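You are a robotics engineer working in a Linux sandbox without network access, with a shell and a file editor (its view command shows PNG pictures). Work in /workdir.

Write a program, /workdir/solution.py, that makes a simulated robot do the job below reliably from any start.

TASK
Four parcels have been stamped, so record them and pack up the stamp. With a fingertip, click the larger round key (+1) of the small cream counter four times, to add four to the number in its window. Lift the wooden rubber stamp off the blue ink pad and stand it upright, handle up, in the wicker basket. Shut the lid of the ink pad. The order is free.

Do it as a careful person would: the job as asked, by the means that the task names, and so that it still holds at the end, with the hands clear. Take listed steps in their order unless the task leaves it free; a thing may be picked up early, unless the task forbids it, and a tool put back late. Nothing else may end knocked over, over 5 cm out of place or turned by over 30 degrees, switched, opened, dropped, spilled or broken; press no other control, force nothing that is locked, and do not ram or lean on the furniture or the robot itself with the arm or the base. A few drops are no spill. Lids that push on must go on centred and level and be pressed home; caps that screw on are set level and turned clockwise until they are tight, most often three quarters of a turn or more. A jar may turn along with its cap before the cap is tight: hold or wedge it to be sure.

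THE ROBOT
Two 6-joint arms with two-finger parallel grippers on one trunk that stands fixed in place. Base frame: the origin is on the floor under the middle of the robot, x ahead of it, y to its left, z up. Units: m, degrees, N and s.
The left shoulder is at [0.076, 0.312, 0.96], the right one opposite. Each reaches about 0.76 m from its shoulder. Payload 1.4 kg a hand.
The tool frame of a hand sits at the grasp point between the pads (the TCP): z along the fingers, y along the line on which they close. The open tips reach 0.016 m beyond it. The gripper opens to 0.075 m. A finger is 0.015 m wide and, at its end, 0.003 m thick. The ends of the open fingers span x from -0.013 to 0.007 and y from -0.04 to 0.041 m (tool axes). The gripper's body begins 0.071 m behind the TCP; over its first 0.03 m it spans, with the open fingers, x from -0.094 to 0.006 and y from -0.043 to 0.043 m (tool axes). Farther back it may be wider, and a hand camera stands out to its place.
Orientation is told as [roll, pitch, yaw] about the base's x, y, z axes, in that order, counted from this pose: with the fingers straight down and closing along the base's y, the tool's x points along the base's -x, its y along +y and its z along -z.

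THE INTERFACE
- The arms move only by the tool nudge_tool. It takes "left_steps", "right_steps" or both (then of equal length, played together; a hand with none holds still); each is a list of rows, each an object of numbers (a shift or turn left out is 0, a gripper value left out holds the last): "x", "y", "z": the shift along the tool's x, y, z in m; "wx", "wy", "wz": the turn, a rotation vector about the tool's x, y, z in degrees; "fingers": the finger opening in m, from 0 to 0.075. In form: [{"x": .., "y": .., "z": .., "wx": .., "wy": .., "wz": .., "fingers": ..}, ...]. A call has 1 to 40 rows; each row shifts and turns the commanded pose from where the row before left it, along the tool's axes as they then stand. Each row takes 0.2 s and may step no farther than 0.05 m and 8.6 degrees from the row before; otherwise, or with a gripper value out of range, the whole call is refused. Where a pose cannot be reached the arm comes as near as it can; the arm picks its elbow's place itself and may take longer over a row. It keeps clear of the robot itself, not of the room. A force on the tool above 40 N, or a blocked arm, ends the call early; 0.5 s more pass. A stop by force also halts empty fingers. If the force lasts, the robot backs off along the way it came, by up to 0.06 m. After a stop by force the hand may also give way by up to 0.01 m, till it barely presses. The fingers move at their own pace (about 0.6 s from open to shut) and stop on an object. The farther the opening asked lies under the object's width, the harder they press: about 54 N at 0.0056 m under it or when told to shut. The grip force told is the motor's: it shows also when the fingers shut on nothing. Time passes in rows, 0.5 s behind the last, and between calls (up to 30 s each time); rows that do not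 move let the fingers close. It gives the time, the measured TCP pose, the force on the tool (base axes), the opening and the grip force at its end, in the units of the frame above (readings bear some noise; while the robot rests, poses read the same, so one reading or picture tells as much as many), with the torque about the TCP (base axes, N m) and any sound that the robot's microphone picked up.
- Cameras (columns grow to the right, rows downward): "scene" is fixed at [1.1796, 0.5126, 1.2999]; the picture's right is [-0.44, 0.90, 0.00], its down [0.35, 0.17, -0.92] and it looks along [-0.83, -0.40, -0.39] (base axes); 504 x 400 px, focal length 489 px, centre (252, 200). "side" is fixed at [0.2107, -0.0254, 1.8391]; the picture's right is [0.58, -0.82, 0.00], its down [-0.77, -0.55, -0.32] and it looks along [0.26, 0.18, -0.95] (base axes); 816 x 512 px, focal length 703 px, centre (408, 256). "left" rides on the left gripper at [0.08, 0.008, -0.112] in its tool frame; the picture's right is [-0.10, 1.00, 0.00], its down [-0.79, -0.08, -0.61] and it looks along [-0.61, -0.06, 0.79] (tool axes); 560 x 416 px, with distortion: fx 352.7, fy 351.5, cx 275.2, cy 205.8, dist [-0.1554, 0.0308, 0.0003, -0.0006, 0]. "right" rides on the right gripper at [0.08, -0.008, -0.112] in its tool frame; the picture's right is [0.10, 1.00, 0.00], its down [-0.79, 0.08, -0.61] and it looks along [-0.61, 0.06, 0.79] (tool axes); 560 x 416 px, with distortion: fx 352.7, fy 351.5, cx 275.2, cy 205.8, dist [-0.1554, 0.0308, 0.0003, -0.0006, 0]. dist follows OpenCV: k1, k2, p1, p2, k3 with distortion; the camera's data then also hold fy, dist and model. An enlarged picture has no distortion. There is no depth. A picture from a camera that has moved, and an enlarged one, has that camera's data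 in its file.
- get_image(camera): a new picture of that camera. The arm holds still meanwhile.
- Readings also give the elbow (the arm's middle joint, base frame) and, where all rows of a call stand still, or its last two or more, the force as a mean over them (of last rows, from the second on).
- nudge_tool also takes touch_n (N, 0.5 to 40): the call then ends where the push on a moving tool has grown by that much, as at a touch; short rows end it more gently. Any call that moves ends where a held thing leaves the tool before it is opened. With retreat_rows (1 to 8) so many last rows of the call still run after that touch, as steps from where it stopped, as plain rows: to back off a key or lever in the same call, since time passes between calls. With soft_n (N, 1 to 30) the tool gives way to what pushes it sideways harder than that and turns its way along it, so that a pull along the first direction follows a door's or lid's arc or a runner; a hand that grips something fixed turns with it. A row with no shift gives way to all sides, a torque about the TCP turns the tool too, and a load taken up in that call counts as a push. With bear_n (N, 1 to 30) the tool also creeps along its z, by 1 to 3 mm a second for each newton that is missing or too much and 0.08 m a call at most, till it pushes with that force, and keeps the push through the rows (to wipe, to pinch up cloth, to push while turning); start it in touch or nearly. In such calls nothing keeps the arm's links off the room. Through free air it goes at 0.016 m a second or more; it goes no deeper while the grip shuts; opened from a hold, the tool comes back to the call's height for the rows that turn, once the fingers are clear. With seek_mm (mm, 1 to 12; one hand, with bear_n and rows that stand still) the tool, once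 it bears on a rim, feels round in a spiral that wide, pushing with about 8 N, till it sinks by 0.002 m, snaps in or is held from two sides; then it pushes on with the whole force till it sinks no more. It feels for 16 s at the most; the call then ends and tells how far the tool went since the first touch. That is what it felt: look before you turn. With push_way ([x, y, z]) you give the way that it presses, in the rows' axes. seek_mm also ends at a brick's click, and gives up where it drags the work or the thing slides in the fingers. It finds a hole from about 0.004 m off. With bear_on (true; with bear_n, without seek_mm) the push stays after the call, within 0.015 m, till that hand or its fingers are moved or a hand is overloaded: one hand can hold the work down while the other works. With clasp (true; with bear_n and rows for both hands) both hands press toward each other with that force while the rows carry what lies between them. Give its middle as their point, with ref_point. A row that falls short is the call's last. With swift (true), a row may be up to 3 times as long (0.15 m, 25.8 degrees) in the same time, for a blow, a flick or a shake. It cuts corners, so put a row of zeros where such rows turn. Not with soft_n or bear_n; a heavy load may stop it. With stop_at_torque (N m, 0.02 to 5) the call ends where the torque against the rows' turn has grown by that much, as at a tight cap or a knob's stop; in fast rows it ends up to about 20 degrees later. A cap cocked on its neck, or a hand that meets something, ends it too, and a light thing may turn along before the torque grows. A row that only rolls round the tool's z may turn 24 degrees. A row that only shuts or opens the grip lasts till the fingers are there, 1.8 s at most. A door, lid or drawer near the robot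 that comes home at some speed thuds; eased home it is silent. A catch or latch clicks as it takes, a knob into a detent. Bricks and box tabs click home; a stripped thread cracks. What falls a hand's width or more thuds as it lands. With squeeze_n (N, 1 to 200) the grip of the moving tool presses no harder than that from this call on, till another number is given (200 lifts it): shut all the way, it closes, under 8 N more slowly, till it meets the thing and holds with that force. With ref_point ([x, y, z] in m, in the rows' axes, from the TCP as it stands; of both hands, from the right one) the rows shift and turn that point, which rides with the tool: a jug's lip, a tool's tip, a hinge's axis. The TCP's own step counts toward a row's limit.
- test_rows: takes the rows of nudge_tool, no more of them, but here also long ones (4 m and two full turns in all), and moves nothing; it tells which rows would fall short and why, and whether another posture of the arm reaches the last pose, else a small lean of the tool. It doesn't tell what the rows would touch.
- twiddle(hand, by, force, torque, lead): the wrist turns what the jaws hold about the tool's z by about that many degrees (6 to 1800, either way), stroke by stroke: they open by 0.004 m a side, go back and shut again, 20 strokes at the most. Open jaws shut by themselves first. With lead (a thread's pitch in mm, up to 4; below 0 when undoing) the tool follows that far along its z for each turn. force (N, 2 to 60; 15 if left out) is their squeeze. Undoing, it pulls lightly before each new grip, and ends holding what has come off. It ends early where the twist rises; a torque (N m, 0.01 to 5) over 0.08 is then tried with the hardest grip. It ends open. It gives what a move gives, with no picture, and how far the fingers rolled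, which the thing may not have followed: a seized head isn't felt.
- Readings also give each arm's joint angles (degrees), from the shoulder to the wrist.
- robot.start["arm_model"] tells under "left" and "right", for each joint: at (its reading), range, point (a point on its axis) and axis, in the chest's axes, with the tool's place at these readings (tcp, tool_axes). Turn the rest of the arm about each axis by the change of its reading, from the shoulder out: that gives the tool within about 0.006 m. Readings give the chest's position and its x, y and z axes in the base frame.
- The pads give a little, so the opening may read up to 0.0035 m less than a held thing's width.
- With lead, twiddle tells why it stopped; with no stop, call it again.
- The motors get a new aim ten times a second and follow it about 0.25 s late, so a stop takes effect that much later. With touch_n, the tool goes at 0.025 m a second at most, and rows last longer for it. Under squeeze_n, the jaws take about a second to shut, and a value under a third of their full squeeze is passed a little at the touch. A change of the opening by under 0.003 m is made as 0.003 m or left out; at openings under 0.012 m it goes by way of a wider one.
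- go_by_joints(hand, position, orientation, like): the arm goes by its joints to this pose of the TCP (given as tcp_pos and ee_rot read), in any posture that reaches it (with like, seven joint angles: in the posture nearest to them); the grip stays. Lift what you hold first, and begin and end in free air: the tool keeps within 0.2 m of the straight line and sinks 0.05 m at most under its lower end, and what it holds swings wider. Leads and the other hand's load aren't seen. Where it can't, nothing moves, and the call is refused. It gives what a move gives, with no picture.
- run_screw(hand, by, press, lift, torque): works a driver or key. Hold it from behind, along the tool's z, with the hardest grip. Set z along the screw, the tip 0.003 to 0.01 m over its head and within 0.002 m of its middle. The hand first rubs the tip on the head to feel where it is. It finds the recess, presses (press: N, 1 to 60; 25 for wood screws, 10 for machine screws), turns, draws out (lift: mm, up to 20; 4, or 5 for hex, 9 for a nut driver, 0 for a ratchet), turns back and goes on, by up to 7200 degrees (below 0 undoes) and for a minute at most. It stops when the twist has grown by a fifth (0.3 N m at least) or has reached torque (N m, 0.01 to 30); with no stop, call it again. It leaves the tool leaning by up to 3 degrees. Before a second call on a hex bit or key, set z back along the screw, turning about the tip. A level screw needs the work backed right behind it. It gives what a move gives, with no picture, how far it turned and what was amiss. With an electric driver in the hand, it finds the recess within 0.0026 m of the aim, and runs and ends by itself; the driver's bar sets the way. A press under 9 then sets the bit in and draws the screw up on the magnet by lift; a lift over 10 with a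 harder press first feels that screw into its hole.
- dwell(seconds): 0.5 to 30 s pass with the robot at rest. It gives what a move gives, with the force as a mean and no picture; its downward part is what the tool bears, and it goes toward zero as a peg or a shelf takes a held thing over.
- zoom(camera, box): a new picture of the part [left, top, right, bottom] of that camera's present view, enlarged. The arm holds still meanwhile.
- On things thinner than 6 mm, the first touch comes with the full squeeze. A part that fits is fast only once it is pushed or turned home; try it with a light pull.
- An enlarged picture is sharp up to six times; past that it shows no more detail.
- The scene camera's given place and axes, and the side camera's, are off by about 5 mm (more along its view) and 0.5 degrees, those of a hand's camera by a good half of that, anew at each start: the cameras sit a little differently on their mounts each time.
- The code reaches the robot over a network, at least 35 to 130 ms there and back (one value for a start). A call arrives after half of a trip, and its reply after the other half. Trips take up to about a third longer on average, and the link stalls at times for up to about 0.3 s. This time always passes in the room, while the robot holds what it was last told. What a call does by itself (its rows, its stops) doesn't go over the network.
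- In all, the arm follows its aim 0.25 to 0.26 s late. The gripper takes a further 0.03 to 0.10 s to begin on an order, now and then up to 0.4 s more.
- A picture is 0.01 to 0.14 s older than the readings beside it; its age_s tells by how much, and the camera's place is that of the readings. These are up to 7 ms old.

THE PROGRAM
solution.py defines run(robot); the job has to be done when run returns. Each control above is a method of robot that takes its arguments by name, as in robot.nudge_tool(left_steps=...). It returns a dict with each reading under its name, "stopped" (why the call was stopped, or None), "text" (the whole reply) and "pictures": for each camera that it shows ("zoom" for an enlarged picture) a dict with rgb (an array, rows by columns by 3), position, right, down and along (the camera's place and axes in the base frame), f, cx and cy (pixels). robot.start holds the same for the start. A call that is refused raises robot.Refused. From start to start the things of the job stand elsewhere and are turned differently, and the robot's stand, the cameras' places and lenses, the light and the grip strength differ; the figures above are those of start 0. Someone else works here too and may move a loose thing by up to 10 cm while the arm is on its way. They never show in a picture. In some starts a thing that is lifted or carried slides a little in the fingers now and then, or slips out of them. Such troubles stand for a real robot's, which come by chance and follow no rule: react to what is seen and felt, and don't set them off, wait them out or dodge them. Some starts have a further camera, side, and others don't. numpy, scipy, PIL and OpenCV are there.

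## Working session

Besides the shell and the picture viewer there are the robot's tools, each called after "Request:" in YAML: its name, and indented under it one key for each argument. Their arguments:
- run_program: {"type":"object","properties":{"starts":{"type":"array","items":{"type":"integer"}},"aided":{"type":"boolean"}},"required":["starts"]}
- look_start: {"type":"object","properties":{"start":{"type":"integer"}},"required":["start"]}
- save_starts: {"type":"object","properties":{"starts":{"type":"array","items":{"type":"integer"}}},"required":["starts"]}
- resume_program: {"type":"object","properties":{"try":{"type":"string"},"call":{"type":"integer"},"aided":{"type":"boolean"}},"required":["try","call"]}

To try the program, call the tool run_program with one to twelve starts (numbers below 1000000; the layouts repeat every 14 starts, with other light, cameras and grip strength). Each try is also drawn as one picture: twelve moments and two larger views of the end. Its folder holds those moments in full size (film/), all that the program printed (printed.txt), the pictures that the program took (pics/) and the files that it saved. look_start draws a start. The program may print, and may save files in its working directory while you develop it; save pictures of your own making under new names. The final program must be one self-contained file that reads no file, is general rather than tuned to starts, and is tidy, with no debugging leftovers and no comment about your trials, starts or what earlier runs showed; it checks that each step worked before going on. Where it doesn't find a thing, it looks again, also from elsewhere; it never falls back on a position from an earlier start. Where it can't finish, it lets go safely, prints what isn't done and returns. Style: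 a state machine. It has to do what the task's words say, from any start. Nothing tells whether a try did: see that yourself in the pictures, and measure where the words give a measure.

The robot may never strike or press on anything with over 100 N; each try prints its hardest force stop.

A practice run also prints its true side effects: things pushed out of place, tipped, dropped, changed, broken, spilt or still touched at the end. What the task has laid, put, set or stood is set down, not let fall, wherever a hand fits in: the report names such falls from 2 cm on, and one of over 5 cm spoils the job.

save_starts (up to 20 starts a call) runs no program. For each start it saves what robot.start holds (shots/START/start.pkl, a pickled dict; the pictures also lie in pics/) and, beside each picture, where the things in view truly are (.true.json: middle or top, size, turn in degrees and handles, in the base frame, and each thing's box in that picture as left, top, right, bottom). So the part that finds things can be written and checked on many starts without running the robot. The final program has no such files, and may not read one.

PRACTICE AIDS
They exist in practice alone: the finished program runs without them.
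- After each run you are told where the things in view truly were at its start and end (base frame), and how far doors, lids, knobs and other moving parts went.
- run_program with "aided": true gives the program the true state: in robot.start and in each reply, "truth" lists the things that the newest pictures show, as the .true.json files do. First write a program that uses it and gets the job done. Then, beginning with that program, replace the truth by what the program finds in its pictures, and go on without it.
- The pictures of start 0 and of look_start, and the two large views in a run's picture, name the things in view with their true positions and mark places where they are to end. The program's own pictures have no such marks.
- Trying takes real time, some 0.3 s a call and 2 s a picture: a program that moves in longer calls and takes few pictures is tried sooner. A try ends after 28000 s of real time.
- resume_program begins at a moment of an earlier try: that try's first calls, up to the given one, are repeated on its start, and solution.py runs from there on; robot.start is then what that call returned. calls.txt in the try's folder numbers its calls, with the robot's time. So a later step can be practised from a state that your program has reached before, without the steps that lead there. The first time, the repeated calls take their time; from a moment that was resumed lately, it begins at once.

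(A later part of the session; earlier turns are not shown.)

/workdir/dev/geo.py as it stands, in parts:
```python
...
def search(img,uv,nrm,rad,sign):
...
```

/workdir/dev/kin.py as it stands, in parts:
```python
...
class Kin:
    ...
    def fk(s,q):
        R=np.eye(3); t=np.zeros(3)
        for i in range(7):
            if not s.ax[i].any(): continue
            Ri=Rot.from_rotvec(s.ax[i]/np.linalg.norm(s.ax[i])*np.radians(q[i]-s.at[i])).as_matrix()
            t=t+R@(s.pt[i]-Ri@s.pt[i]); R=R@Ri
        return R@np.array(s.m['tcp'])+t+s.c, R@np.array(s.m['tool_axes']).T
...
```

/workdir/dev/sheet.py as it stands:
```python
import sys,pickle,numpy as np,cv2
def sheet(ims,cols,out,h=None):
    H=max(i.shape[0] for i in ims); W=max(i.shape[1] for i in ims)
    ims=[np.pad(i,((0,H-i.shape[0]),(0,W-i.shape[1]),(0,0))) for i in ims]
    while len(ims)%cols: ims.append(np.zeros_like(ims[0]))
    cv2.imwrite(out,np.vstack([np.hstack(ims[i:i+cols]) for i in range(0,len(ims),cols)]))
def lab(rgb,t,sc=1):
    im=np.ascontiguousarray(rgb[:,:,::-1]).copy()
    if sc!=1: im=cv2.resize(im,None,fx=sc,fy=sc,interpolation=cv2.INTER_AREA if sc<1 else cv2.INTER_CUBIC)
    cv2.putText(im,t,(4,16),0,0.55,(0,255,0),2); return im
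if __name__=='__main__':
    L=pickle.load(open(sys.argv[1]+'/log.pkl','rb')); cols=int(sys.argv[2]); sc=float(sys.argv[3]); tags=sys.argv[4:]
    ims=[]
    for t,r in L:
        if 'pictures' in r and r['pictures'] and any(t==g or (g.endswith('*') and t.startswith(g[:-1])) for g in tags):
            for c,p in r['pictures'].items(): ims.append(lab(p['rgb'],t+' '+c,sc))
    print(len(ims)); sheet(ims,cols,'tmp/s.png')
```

```bash
cd /workdir; grep -v '^\[\]' runs/004_start3/printed.txt | sed 's/ stop None {}//; s/rot err/re/; s/err mm/e/' | grep -v '^arc\|^   lid' | awk '/^(up|hover|press) /{n++; if(n>22) next} {print}' | cut -c1-230
```

```text
above left t 3.4 cmd [0.4322 0.2038 0.8957] e [-4.1  0.6  1.5] re [-0.3  0.4 -0.1] F [-5.3, 1.7, -0.9] gap 0.075
shut left t 9.1 cmd [0.4322 0.2038 0.8957] e [-3.4 -0.1  1.6] re [-0.3  0.3 -0.2] F [-1.9, 1.0, -0.3] gap 0.0
hover left t 10.5 cmd [0.4322 0.2038 0.8307] e [ 2.3 -1.4  5.9] re [-0.5 -0.6 -0.1] F [1.3, 0.3, 2.0] gap 0.0
hover fix left t 11.3 cmd [0.4299 0.2051 0.8248] e [ 2.3 -2.   5.9] re [-0.5 -0.5 -0.1] F [-0.2, 0.7, 2.0] gap 0.0
down0 left t 12.9 cmd [0.4299 0.2051 0.8218] e [ 2.1 -1.3  6. ] re [-0.5 -0.5 -0. ] F [-0.1, 0.2, 1.7] gap 0.0
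down1 left t 14.1 cmd [0.4299 0.2051 0.8188] e [ 1.9 -2.1  4.8] re [-0.5 -0.6 -0.1] F [0.0, -0.4, 1.7] gap 0.0
down2 left t 15.3 cmd [0.4299 0.2051 0.8158] e [ 2.  -2.   5.7] re [-0.5 -0.6 -0.1] F [0.5, -0.2, 2.2] gap 0.0
down3 left t 16.6 cmd [0.4299 0.2051 0.8128] e [ 1.3 -1.8  5.8] re [-0.5 -0.6 -0.1] F [0.1, -0.5, 1.7] gap 0.0
down4 left t 17.9 cmd [0.4299 0.2051 0.8098] e [ 0.9 -1.8  7.1] re [-0.6 -0.7 -0.1] F [0.2, -0.1, 3.5] gap 0.0
down5 left t 19.1 cmd [0.4299 0.2051 0.8068] e [ 1.3 -1.6  9.3] re [-0.6 -0.7 -0.1] F [-0.7, 1.2, 4.2] gap 0.0 stop None {'heard': 'click'}
['heard: click']
{'name': 'row key of the counter', 'centre': [0.442, 0.208, 0.799], 'handles': [[0.442, 0.208, 0.8]], 'moves': 'slides', 'axis': [0.0, 0.0, -1.0], 'now': 0.0008, 'shut_open': [0.0, 0.002]}
up left t 20.8 cmd [0.4299 0.2051 0.8848] e [-1.7 -0.5 -6.5] re [-0.1  0.8 -0.1] F [-5.6, 1.8, -2.5] gap 0.0
hover left t 22.2 cmd [0.4299 0.2051 0.8248] e [ 1.  -1.3  4.6] re [-0.4 -0.3 -0.1] F [0.3, 0.0, 2.1] gap 0.0
touch left t 23.8 cmd [0.4299 0.2051 0.7868] e [ 2.  -1.4 30.1] re [-0.4 -0.5 -0.1] F [0.2, 0.4, -0.3] gap 0.0 stop stopped in row 5 (left hand): the force on the tool changed by as much as was asked; the commanded pose now lies o
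['heard: click', "stopped in row 5 (left hand): the force on the tool changed by as much as was asked; the commanded pose now lies on the row's line, as far along as the tool got"]
0.0009
lift left t 24.9 cmd [0.4319 0.2037 0.8469] e [-5.3  1.4 -7. ] re [ 0.4  1.5 -0.1] F [5.5, -1.0, -1.9] gap 0.0
 left t 25.8 cmd [0.4299 0.2051 0.8448] e [-2.5  1.1 -4.5] re [ 0.3  1.3 -0. ] F [6.2, -2.1, -1.7] gap 0.0
up left t 26.8 cmd [0.4299 0.2051 0.8848] e [-4.9  1.9 -6.7] re [ 0.4  1.5 -0. ] F [0.1, 0.4, -3.6] gap 0.0
hover left t 28.2 cmd [0.4299 0.2051 0.8248] e [-1.4  1.   3.8] re [ 0.   0.1 -0. ] F [1.0, -0.5, 2.5] gap 0.0
touch left t 29.9 cmd [0.4299 0.2051 0.7868] e [-3.4  0.6 29.8] re [ 0.2  0.5 -0.1] F [0.3, 0.6, 0.0] gap 0.0 stop stopped in row 6 (left hand): the force on the tool changed by as much as was asked; the commanded pose now lies on
["stopped in row 6 (left hand): the force on the tool changed by as much as was asked; the commanded pose now lies on the row's line, as far along as the tool got"]
-0.0
lift left t 31.1 cmd [0.4265 0.2057 0.8466] e [-1.7  0.8 -6.3] re [0.3 0.8 0. ] F [1.3, 0.1, -2.8] gap 0.0
 left t 32.0 cmd [0.4299 0.2051 0.8448] e [ 0.9  0.6 -0.9] re [ 0.1 -0.   0.1] F [-4.6, 1.9, -0.3] gap 0.0
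up left t 33.0 cmd [0.4299 0.2051 0.8848] e [-0.2  0.6 -6.9] re [0.3 0.9 0. ] F [3.8, -1.4, -1.8] gap 0.0
hover left t 34.4 cmd [0.4299 0.2051 0.8248] e [2.2 0.1 4.5] re [ 0.  -0.3  0.1] F [2.4, -0.6, 1.1] gap 0.0
touch left t 36.3 cmd [0.4299 0.2051 0.7868] e [ 2.3 -0.2 29.9] re [-0.  -0.4  0. ] F [1.2, -0.5, 1.4] gap 0.0 stop stopped in row 6 (left hand): the force on the tool changed by as much as was asked; the commanded pose now lies o
['heard: click', "stopped in row 6 (left hand): the force on the tool changed by as much as was asked; the commanded pose now lies on the row's line, as far along as the tool got"]
0.0009
lift left t 37.5 cmd [0.4322 0.2049 0.8467] e [-4.6  1.9 -7. ] re [0.4 1.2 0.1] F [-5.1, 0.2, -1.7] gap 0.0
 left t 38.4 cmd [0.4299 0.2051 0.8448] e [-1.5  1.4 -3.9] re [0.4 1.  0.1] F [5.8, -1.2, 0.0] gap 0.0
up left t 39.4 cmd [0.4299 0.2051 0.8848] e [-3.7  1.5 -8.9] re [0.4 1.2 0. ] F [0.8, 0.2, -2.1] gap 0.0
hover left t 40.8 cmd [0.4299 0.2051 0.8248] e [-0.4  0.3  2. ] re [0.1 0.1 0. ] F [1.1, 0.3, 2.4] gap 0.0
press left t 42.2 cmd [0.4299 0.2051 0.8028] e [ 0.3  0.1 12.9] re [ 0.1 -0.   0. ] F [-0.6, -0.1, 6.8] gap 0.0 stop None {'heard': 'click'}
['heard: click']
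up left t 43.4 cmd [0.4299 0.2051 0.8848] e [-0.9  1.3 -7.1] re [0.3 0.9 0.1] F [-1.1, -0.1, -2.0] gap 0.0
hover left t 44.8 cmd [0.4299 0.2051 0.8248] e [0.8 0.8 4. ] re [ 0.1 -0.   0.1] F [0.5, -0.1, 3.0] gap 0.0
press left t 46.2 cmd [0.4299 0.2051 0.8028] e [ 1.5  0.2 12.8] re [ 0.1 -0.   0.1] F [0.4, -0.2, 7.8] gap 0.0
up left t 47.4 cmd [0.4299 0.2051 0.8848] e [-2.9  1.1 -5.8] re [0.4 1.1 0. ] F [-0.9, -0.4, -2.6] gap 0.0
hover left t 48.8 cmd [0.4299 0.2051 0.8248] e [-1.4  0.2  2.9] re [0.1 0.1 0. ] F [0.6, -0.2, 1.9] gap 0.0
press left t 50.3 cmd [0.4299 0.2051 0.8028] e [ 0.4 -0.4 12.8] re [ 0.1 -0.   0. ] F [-0.2, -0.2, 9.5] gap 0.0 stop None {'heard': 'click'}
['heard: click']
up left t 51.5 cmd [0.4299 0.2051 0.8848] e [-2.5  0.2 -7.2] re [0.4 1.1 0. ] F [0.0, 0.6, -2.5] gap 0.0
hover left t 52.9 cmd [0.4299 0.2051 0.8248] e [ 1.6 -1.   3.7] re [ 0.1 -0.   0. ] F [-0.4, 0.4, 2.1] gap 0.0
press left t 54.4 cmd [0.4299 0.2051 0.8028] e [ 0.6  0.3 13.2] re [ 0.1 -0.   0.1] F [-1.6, 0.6, 6.5] gap 0.0 stop None {'heard': 'click'}
['heard: click']
up left t 55.6 cmd [0.4299 0.2051 0.8848] e [-2.6  1.  -5. ] re [0.4 1.1 0. ] F [-0.3, 1.3, -3.5] gap 0.0
hover left t 57.0 cmd [0.4299 0.2051 0.8248] e [ 0.3 -0.3  4.7] re [ 0.1 -0.1  0. ] F [-3.2, 1.3, 3.2] gap 0.0
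['heard: click']
['heard: click']
away left t 69.9 cmd [0.339 0.352 1.001] e [-0.4  0.5 -3.4] re [0.5 1.1 0.4] F [3.3, -0.9, -0.5] gap 0.0
pre right t 72.1 cmd [ 0.4486 -0.0124  0.9849] e [-4.1 -0.6  2.3] re [-0.2  0.2 -0.2] F [-8.3, -5.8, -4.1] gap 0.075
pre2 right t 73.5 cmd [0.4929 0.0202 0.8896] e [-4.2  0.2  2.6] re [-0.3  0.3 -0.3] F [-5.0, -3.4, 0.0] gap 0.075
pre2 fix right t 74.4 cmd [0.4971 0.0199 0.8871] e [-2.   1.2  3.7] re [-0.1 -0.1 -0.3] F [-3.6, -1.2, -0.4] gap 0.075
pre2 fix right t 75.2 cmd [0.4949 0.019  0.8859] e [-0.3  2.   3.3] re [-0.  -0.1 -0.3] F [2.7, 1.6, 1.5] gap 0.075
pre2 fix right t 76.0 cmd [0.4931 0.0181 0.8864] e [-0.3  2.2 -1.4] re [-0.3  0.1 -0.2] F [8.3, 6.0, 1.2] gap 0.075
pre2 fix right t 76.8 cmd [0.4932 0.018  0.891 ] e [-2.1 -0.2 -7.5] re [-0.7  0.6 -0.2] F [-0.4, 0.2, -1.8] gap 0.075
at right t 78.3 cmd [0.5093 0.0298 0.8564] e [-4.  -0.8  3.2] re [-0.4  0.3 -0.2] F [-7.6, -5.5, -0.4] gap 0.075
at fix right t 79.1 cmd [0.513  0.0328 0.8518] e [-2.2  0.2  3.9] re [-0.2 -0.  -0.2] F [-7.4, -5.6, -0.5] gap 0.075
at fix right t 80.0 cmd [0.5112 0.0318 0.8511] e [0.3 1.5 4.9] re [-0.  -0.3 -0.2] F [5.5, 5.1, 1.5] gap 0.075
at fix right t 80.8 cmd [0.5087 0.0305 0.8501] e [-0.9  1.3 -2.1] re [-0.4  0.3 -0.2] F [7.8, 5.6, 0.4] gap 0.075
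at fix right t 81.7 cmd [0.5099 0.0307 0.8571] e [-3.7 -0.3 -8.8] re [-0.7  0.7 -0.1] F [-6.3, -5.5, -1.8] gap 0.075
grip right t 84.8 cmd [0.5099 0.0307 0.8571] e [-2.7 -0.3 -6.5] re [-0.6  0.5  0.1] F [5.3, 3.7, -0.1] gap 0.0302
   truth [('rubber stamp', {'centre': [0.507, 0.032, 0.832], 'yaw': -87.0, 'tilt': 5})]
lift right t 86.8 cmd [0.4899 0.0207 0.9071] e [ 1.2 -0.  -7.6] re [-0.2  0.2  0.3] F [7.7, 4.7, 0.7] gap 0.0302
   truth [('rubber stamp', {'centre': [0.492, 0.021, 0.881], 'yaw': -87.0, 'tilt': 5})]
lift2 right t 88.9 cmd [4.599e-01 7.000e-04 9.850e-01] e [ -0.6  -1.9 -11.2] re [-0.7  1.   0.4] F [-4.1, -3.7, -4.6] gap 0.0302
over right t 90.8 cmd [ 0.4629 -0.1773  0.9871] e [-0.4 -1.6 -3.9] re [-0.4  0.9 -0.2] F [7.1, 2.6, 2.7] gap 0.0302
   truth [('rubber stamp', {'centre': [0.464, -0.178, 0.967], 'yaw': -106.0, 'tilt': 5})]
in right t 92.7 cmd [ 0.4629 -0.1773  0.8871] e [-0.2 -0.1  5.1] re [-0.1 -0.1 -0.1] F [0.6, -0.3, 0.9] gap 0.0302
dn0 right t 93.9 cmd [ 0.4629 -0.1773  0.8831] e [ 0.1 -0.   5.1] re [-0.1 -0.1 -0.1] F [0.3, 0.2, 1.3] gap 0.0302
   truth [('rubber stamp', {'centre': [0.465, -0.177, 0.873], 'yaw': -106.0, 'tilt': 6})]
dn1 right t 95.3 cmd [ 0.4629 -0.1773  0.8791] e [-0.5 -0.2  4.5] re [-0.1 -0.1 -0.1] F [0.2, 0.0, 1.2] gap 0.0302
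   truth [('rubber stamp', {'centre': [0.464, -0.178, 0.868], 'yaw': -106.0, 'tilt': 6})]
dn2 right t 96.6 cmd [ 0.4629 -0.1773  0.8751] e [-0.7 -0.2  3.9] re [-0.1 -0.1 -0.1] F [-0.9, -1.0, 1.8] gap 0.0302
   truth [('rubber stamp', {'centre': [0.464, -0.178, 0.864], 'yaw': -106.0, 'tilt': 6})]
dn3 right t 98.0 cmd [ 0.4629 -0.1773  0.8711] e [-0.9 -0.1  3.3] re [-0.1 -0.1 -0.1] F [0.1, -0.5, 0.4] gap 0.0302
   truth [('rubber stamp', {'centre': [0.464, -0.178, 0.859], 'yaw': -106.0, 'tilt': 6})]
dn4 right t 99.4 cmd [ 0.4629 -0.1773  0.8671] e [-0.  -0.2  3.8] re [-0.1 -0.1 -0.1] F [0.4, -0.5, 1.2] gap 0.0302
   truth [('rubber stamp', {'centre': [0.465, -0.177, 0.856], 'yaw': -106.0, 'tilt': 6})]
dn5 right t 100.8 cmd [ 0.4629 -0.1773  0.8631] e [ 0.2 -0.1  3.3] re [-0.1 -0.1 -0.1] F [-0.5, 0.6, 1.0] gap 0.0302
   truth [('rubber stamp', {'centre': [0.465, -0.177, 0.851], 'yaw': -106.0, 'tilt': 6})]
dn6 right t 102.2 cmd [ 0.4629 -0.1773  0.8591] e [-0.4 -0.1  3. ] re [-0.1 -0.  -0.1] F [-0.6, 0.3, 1.7] gap 0.0302
   truth [('rubber stamp', {'centre': [0.464, -0.177, 0.847], 'yaw': -106.0, 'tilt': 6})]
dn7 right t 103.6 cmd [ 0.4629 -0.1773  0.8551] e [ 0.4 -0.   3.1] re [-0.1 -0.1 -0.1] F [-0.4, -0.1, 1.0] gap 0.0302
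   truth [('rubber stamp', {'centre': [0.465, -0.177, 0.843], 'yaw': -106.0, 'tilt': 6})]
dn8 right t 105.0 cmd [ 0.4629 -0.1773  0.8511] e [ 0.2 -0.3  4.3] re [-0.  -0.2 -0.2] F [0.2, -0.2, 2.3] gap 0.0302
   truth [('rubber stamp', {'centre': [0.465, -0.177, 0.84], 'yaw': -106.0, 'tilt': 6})]
dn9 right t 106.3 cmd [ 0.4629 -0.1773  0.8471] e [ 0.5 -0.3  3. ] re [-0.1 -0.1 -0.2] F [0.2, 0.3, 2.2] gap 0.0302
   truth [('rubber stamp', {'centre': [0.465, -0.177, 0.835], 'yaw': -106.0, 'tilt': 6})]
dn10 right t 107.7 cmd [ 0.4629 -0.1773  0.8431] e [ 0.8 -0.4  2.7] re [-0.1 -0.1 -0.2] F [-0.6, -0.1, 1.5] gap 0.0302
   truth [('rubber stamp', {'centre': [0.465, -0.177, 0.831], 'yaw': -106.0, 'tilt': 6})]
dn11 right t 109.1 cmd [ 0.4629 -0.1773  0.8391] e [ 0.4 -0.3  4.1] re [-0.1 -0.1 -0.2] F [-0.4, 0.4, 1.9] gap 0.0302
   truth [('rubber stamp', {'centre': [0.465, -0.177, 0.828], 'yaw': -106.0, 'tilt': 6})]
dn12 right t 110.4 cmd [ 0.4629 -0.1773  0.8351] e [1.5 0.6 7.7] re [ 0.1 -0.5 -0.1] F [-1.1, -0.2, 3.6] gap 0.0302
   truth [('rubber stamp', {'centre': [0.466, -0.177, 0.828], 'yaw': -106.0, 'tilt': 5})]
dn13 right t 111.8 cmd [ 0.4629 -0.1773  0.8311] e [ 4.6  1.1 11.6] re [ 0.3 -1.4 -0.2] F [0.1, 0.3, 3.8] gap 0.0302
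   truth [('rubber stamp', {'centre': [0.468, -0.176, 0.828], 'yaw': -106.0, 'tilt': 3})]
open right t 113.2 cmd [ 0.4629 -0.1773  0.8311] e [2.4 0.5 5.4] re [ 0.2 -0.9 -0.1] F [-1.0, 0.1, 2.0] gap 0.0553
out right t 114.3 cmd [ 0.4486 -0.1817  0.877 ] e [-0.2 -0.1 -5.6] re [-0.2  0.5 -0.1] F [-0.1, -0.6, -2.4] gap 0.0553
out2 right t 115.7 cmd [ 0.4486 -0.1817  0.977 ] e [ 1.2 -1.2 -5.7] re [-0.3  0.6 -0.2] F [-2.5, -0.6, -3.3] gap 0.0553
   truth [('rubber stamp', {'centre': [0.47, -0.178, 0.827], 'yaw': -106.0, 'tilt': 0}), ('work basket', {'centre': [0.462, -0.176, 0.83], 'yaw': -152.0, 'tilt': 0})]
lid0 right t 118.4 cmd [0.5824 0.0248 0.9421] e [-11.  -22.3   4.7] re [-0.  -0.1 -2.1] F [3.9, 1.6, -0.9] gap 0.0
lid1 right t 119.6 cmd [0.5834 0.0236 0.8592] e [ -9.7 -21.    4.5] re [ 0.  -0.6 -2.3] F [1.8, 0.6, 0.6] gap 0.0
lid1 fix right t 120.4 cmd [0.5921 0.0458 0.8526] e [-11.6 -21.5   9.2] re [ 0.2 -0.3 -1.6] F [-9.2, -6.3, 0.2] gap 0.0
lid1 fix right t 121.2 cmd [0.594  0.0463 0.8479] e [-12.  -21.    7.3] re [ 0.1 -0.1 -1.6] F [-7.8, -5.7, 0.4] gap 0.0
off right t 138.1 cmd [0.4754 0.0248 0.9311] e [-13.8 -19.   -6.1] re [-0.6  1.3 -1.3] F [-2.5, -2.1, -3.1] gap 0.0
   truth [('lid of the ink pad', {'centre': [0.573, 0.033, 0.81], 'now': 135.1}), ('ink pad', {'centre': [0.507, 0.032, 0.786], 'yaw': -89.0, 'tilt': 0})]
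```

```bash
cd /workdir; python3 dev/sheet.py runs/004_start3 4 0.85 tip6 hover6 press6 openz hoverz pressz touchz0 touchz1 touchz2 dig3 dig10 stamp6
```

```text
12
```

View /workdir/tmp/s.png

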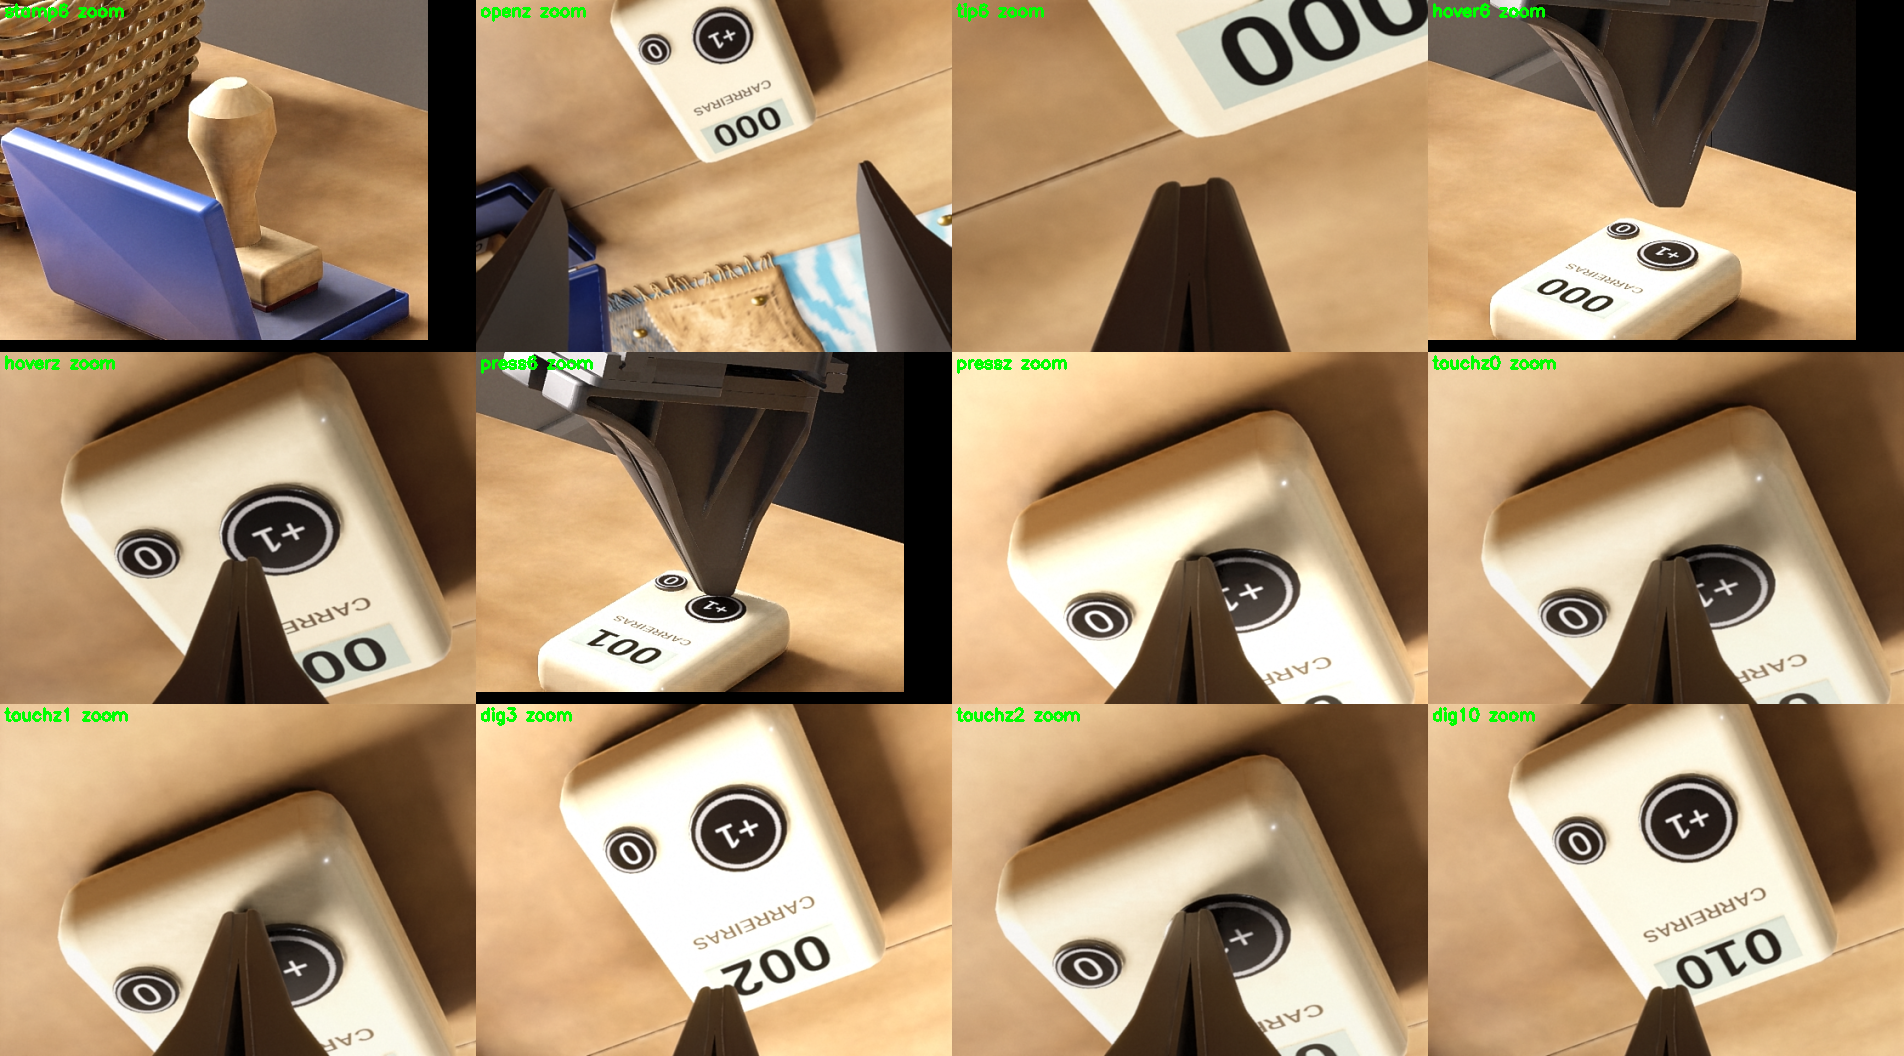

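```bash
cd /workdir; python3 dev/sheet.py runs/004_start3 5 0.5 'dig*'; grep '^press\|^touch\|heard' runs/004_start3/printed.txt | grep -v '^\[' | sed 's/rot err.*F/F/' | cut -c1-20,30-140,250-400
```

```text
10
down5 left t 19.1 cm 0.2051 0.8068] err mm [ 1.3 -1.6  9.3] F [-0.7, 1.2, 4.2] gap 0.0 stop None {'heard': 'click'}
touch left t 23.8 cm 0.2051 0.7868] err mm [ 2.  -1.4 30.1] F [0.2, 0.4, -0.3] gap 0.0 stop stopped in row 5 (left hand): the forcethe tool got {'heard': 'click'}
touch left t 29.9 cm 0.2051 0.7868] err mm [-3.4  0.6 29.8] F [0.3, 0.6, 0.0] gap 0.0 stop stopped in row 6 (left hand): the force he tool got {}
touch left t 36.3 cm 0.2051 0.7868] err mm [ 2.3 -0.2 29.9] F [1.2, -0.5, 1.4] gap 0.0 stop stopped in row 6 (left hand): the forcethe tool got {'heard': 'click'}
press left t 42.2 cm 0.2051 0.8028] err mm [ 0.3  0.1 12.9] F [-0.6, -0.1, 6.8] gap 0.0 stop None {'heard': 'click'}
press left t 46.2 cm 0.2051 0.8028] err mm [ 1.5  0.2 12.8] F [0.4, -0.2, 7.8] gap 0.0 stop None {}
press left t 50.3 cm 0.2051 0.8028] err mm [ 0.4 -0.4 12.8] F [-0.2, -0.2, 9.5] gap 0.0 stop None {'heard': 'click'}
press left t 54.4 cm 0.2051 0.8028] err mm [ 0.6  0.3 13.2] F [-1.6, 0.6, 6.5] gap 0.0 stop None {'heard': 'click'}
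press left t 58.4 cm 0.2051 0.8028] err mm [ 2.2  0.4 13. ] F [2.1, -1.1, 6.0] gap 0.0 stop None {'heard': 'click'}
press left t 62.5 cm 0.2051 0.8028] err mm [ 0.5 -0.7 12.9] F [-1.0, 0.5, 6.6] gap 0.0 stop None {}
press left t 66.6 cm 0.2051 0.8028] err mm [ 1.6  0.2 13. ] F [1.0, -1.1, 6.4] gap 0.0 stop None {'heard': 'click'}
```

View /workdir/tmp/s.png

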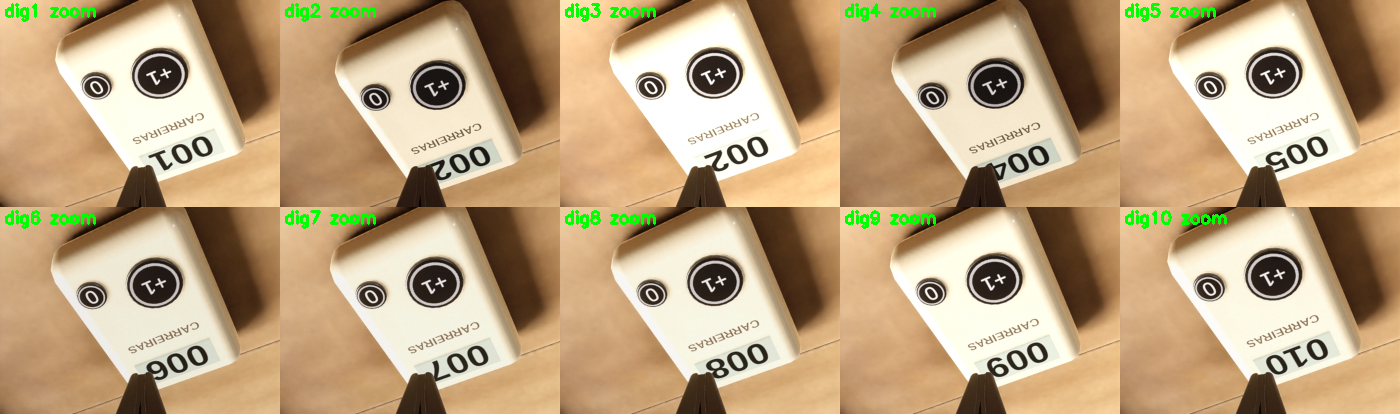

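```bash
cd /workdir; cat > dev/f1.py <<'EOF'
import re,pickle,numpy as np
from kin import *
np.set_printoptions(precision=2,suppress=True,linewidth=160)
L=pickle.load(open('runs/004_start3/log.pkl','rb'))
print([l for l in dict(L)['lid0']['text'].split('\n') if not l.startswith(('left','right_','chest','t:','right joints'))],dict(L)['lid0']['right_joint angles'])
lines=[l for l in open('runs/004_start3/printed.txt') if ' err mm ' in l]
mv=[(t,r) for t,r in L if 'pictures' not in r or not r['pictures']]
print(len(lines),len(mv))
K={h:Kin(L[0][1],h) for h in('left','right')}
prev={h:np.array(L[0][1][h+'_joint angles']) for h in K}
idx=[0,1,3,4,5,6]
for l,(t,r) in zip(lines,mv):
    h='left' if ' left t' in l else 'right'
    e=np.array(re.search(r'err mm \[(.*?)\]',l).group(1).split(),float)/1000
    w=np.radians(np.array(re.search(r'rot err \[(.*?)\]',l).group(1).split(),float))
    q=np.array(r[h+'_joint angles']); p,R=K[h].fk(q); J=[]
    for i in idx:
        q2=q.copy(); q2[i]+=.01; p2,R2=K[h].fk(q2); J.append(np.r_[p2-p,Rot.from_matrix(R2@R.T).as_rotvec()]/.01)
    dq=np.linalg.solve(np.array(J).T,np.r_[e,w])
    if t.startswith(('above','hover','down','up','away','pre','at','lift','over','in','dn1','out')) and not t.startswith('press') and not 25<r['t']<68:
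        print(f'{t:9s}',h[0],'dq',(q-prev[h])[idx],'lag',dq,'fk err',(p-r[h+'_tcp_pos'])*1000)
    prev[h]=q
EOF
python3 dev/f1.py
```

```text
["right hand out of reach, approached as far as the arm can: row 9 (row 9: the arm can't take that pose from this posture; short by 0.024 m and 2.0 degrees)"] [30.4, 64.3, 0.0, 17.6, 63.1, 89.1, -1.4]
99 99
above     l dq [ 49.9  17.    7.7 -38.9  -1.1  35.2] lag [-0.11 -0.68  0.58  0.42 -0.43 -0.1 ] fk err [-0.11 -0.07 -0.29]
hover     l dq [  0.    5.3   7.2 -13.2   0.    0. ] lag [-0.03 -0.64 -0.45  0.39 -0.36 -0.04] fk err [-0.4  -0.33 -0.33]
hover fix l dq [-0.1  0.2  1.2 -1.4  0.   0. ] lag [ 0.04 -0.56 -0.6   0.55 -0.36  0.04] fk err [ 0.07  0.14 -0.3 ]
down0     l dq [-0.1  0.2  0.5 -0.7  0.   0. ] lag [-0.05 -0.66 -0.48  0.53 -0.36  0.05] fk err [-0.22  0.25 -0.52]
down1     l dq [ 0.1  0.4  0.4 -0.8  0.   0. ] lag [ 0.08 -0.61 -0.23  0.13 -0.33  0.07] fk err [-0.3   0.43 -0.23]
down2     l dq [ 0.   0.2  0.2 -0.5  0.   0. ] lag [ 0.06 -0.7  -0.32  0.32 -0.33  0.06] fk err [-0.06  0.25 -0.04]
down3     l dq [ 0.   0.2  0.4 -0.6  0.   0. ] lag [ 0.06 -0.86 -0.11  0.26 -0.33  0.05] fk err [0.12 0.18 0.15]
down4     l dq [ 0.   0.1  0.4 -0.6  0.   0. ] lag [ 0.04 -1.18  0.06  0.29 -0.41  0.06] fk err [ 0.21  0.26 -0.21]
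down5     l dq [ 0.   0.1  0.  -0.1  0.   0. ] lag [-0.   -1.37 -0.22  0.76 -0.42  0.01] fk err [-0.02  0.02  0.  ]
up        l dq [ 0.  -5.1 -8.1 14.8  0.   0. ] lag [ 0.    0.78  0.38 -0.41 -0.31 -0.02] fk err [-0.2  -0.27  0.02]
hover     l dq [ -0.1   3.9   6.5 -11.6   0.    0. ] lag [ 0.01 -0.54 -0.32  0.47 -0.33 -0.  ] fk err [ 0.1   0.45 -0.23]
lift      l dq [ 0.1 -1.8 -3.4  7.2  0.4  0. ] lag [ 0.    0.86  0.37  0.32 -0.01 -0.1 ] fk err [0.27 0.04 0.06]
away      l dq [-24.7 -23.8   1.6  23.5  -5.6 -23.8] lag [ 0.3   0.79 -0.06  0.21  0.82  0.53] fk err [-0.03 -0.16  0.02]
pre       r dq [ -3.7  18.7 -13.8 -34.5   1.  -39.5] lag [ 0.3  -0.59  0.27  0.6   0.28  0.41] fk err [ 0.06 -0.53 -0.14]
pre2      r dq [  0.1  15.1  -3.  -12.1   0.    0. ] lag [ 0.36 -0.51  0.16  0.78  0.38  0.54] fk err [-0.05  0.22  0.39]
pre2 fix  r dq [-0.4  1.1 -1.5  0.  -0.2 -0.3] lag [ 0.32 -0.37 -0.19  0.54  0.43  0.47] fk err [-0.1   0.01  0.55]
pre2 fix  r dq [ 0.   0.   0.6 -0.6  0.   0. ] lag [ 0.25  0.08 -0.87  0.71  0.33  0.45] fk err [ 0.18 -0.05 -0.48]
pre2 fix  r dq [ 0.1 -0.1  0.8 -0.4  0.   0. ] lag [ 0.3   0.61 -0.84  0.48  0.41  0.35] fk err [-0.09  0.28  0.55]
pre2 fix  r dq [-0.1  0.   0.2  0.5  0.   0. ] lag [ 0.21  0.71  0.19 -0.    0.38  0.26] fk err [-0.19  0.28  0.2 ]
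at        r dq [ 0.   5.5 -4.1 -1.8  0.   0. ] lag [ 0.26 -0.68  0.34  0.82  0.35  0.33] fk err [-0.1  -0.34 -0.22]
at fix    r dq [ 0.   1.7 -2.2  0.1  0.   0. ] lag [ 0.23 -0.52  0.03  0.62  0.35  0.29] fk err [-0.13 -0.29  0.3 ]
at fix    r dq [ 0.  -0.1  0.3 -0.5  0.   0. ] lag [ 0.19 -0.15 -0.78  0.68  0.35  0.25] fk err [-0.18 -0.12 -0.08]
at fix    r dq [ 0.1 -0.1  1.7 -0.9  0.1  0. ] lag [ 0.24  0.65 -0.86  0.69  0.34  0.31] fk err [-0.27 -0.57  0.33]
at fix    r dq [ 0.   0.1 -0.4  0.8  0.   0. ] lag [ 0.27  0.6   0.61 -0.23  0.31  0.26] fk err [ 0.12 -0.07  0.28]
lift      r dq [ 0.2 -7.6  2.4  4.6  0.1  0. ] lag [-0.1   0.74  0.36 -0.82 -0.16 -0.36] fk err [ 0.07 -0.02  0.13]
lift2     r dq [ 0.1 -9.7 -1.1 11.6 -0.1  0.1] lag [-0.2   0.63  1.17 -0.58 -0.32 -0.5 ] fk err [ 0.14 -0.23  0.67]
over      r dq [-20.  -19.4  26.1  -6.8  -0.1  -0.3] lag [-0.14  0.7  -0.31  0.59  0.14 -0.01] fk err [-0.12  0.2  -0.31]
in        r dq [  0.2   2.8  17.7 -21.5   0.1   0.1] lag [ 0.06 -0.48 -0.57  0.98  0.19  0.08] fk err [-0.34  0.    0.02]
dn1       r dq [ 0.   0.3  0.8 -1.   0.   0. ] lag [ 0.06 -0.53 -0.36  0.82  0.19  0.08] fk err [ 0.14 -0.61  0.1 ]
dn10      r dq [ 0.   0.6  0.2 -0.7  0.   0. ] lag [-0.01 -0.22 -0.37  0.52  0.2   0.1 ] fk err [ 0.14 -0.02  0.4 ]
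dn11      r dq [ 0.   0.2  0.5 -0.7  0.   0. ] lag [ 0.02 -0.45 -0.4   0.78  0.22  0.13] fk err [-0.15 -0.33 -0.01]
dn12      r dq [ 0.1  0.1  0.1 -0.6  0.   0. ] lag [ 0.06 -0.87 -0.56  0.92  0.12  0.11] fk err [ 0.04 -0.06  0.04]
dn13      r dq [-0.1  0.1  0.3 -1.2  0.   0. ] lag [ 0.04 -1.26 -0.64  0.48  0.22  0.14] fk err [-0.26 -0.49 -0.34]
out       r dq [ 0.  -6.2 -0.7  8.4  0.   0. ] lag [ 0.03  0.85  0.08 -0.39  0.1   0.09] fk err [-0.48 -0.01 -0.35]
out2      r dq [ -0.2  -5.2 -17.   22.3  -0.1  -0.1] lag [-0.16  0.83  0.08 -0.24  0.12 -0.02] fk err [-0.45  0.26 -0.33]
```

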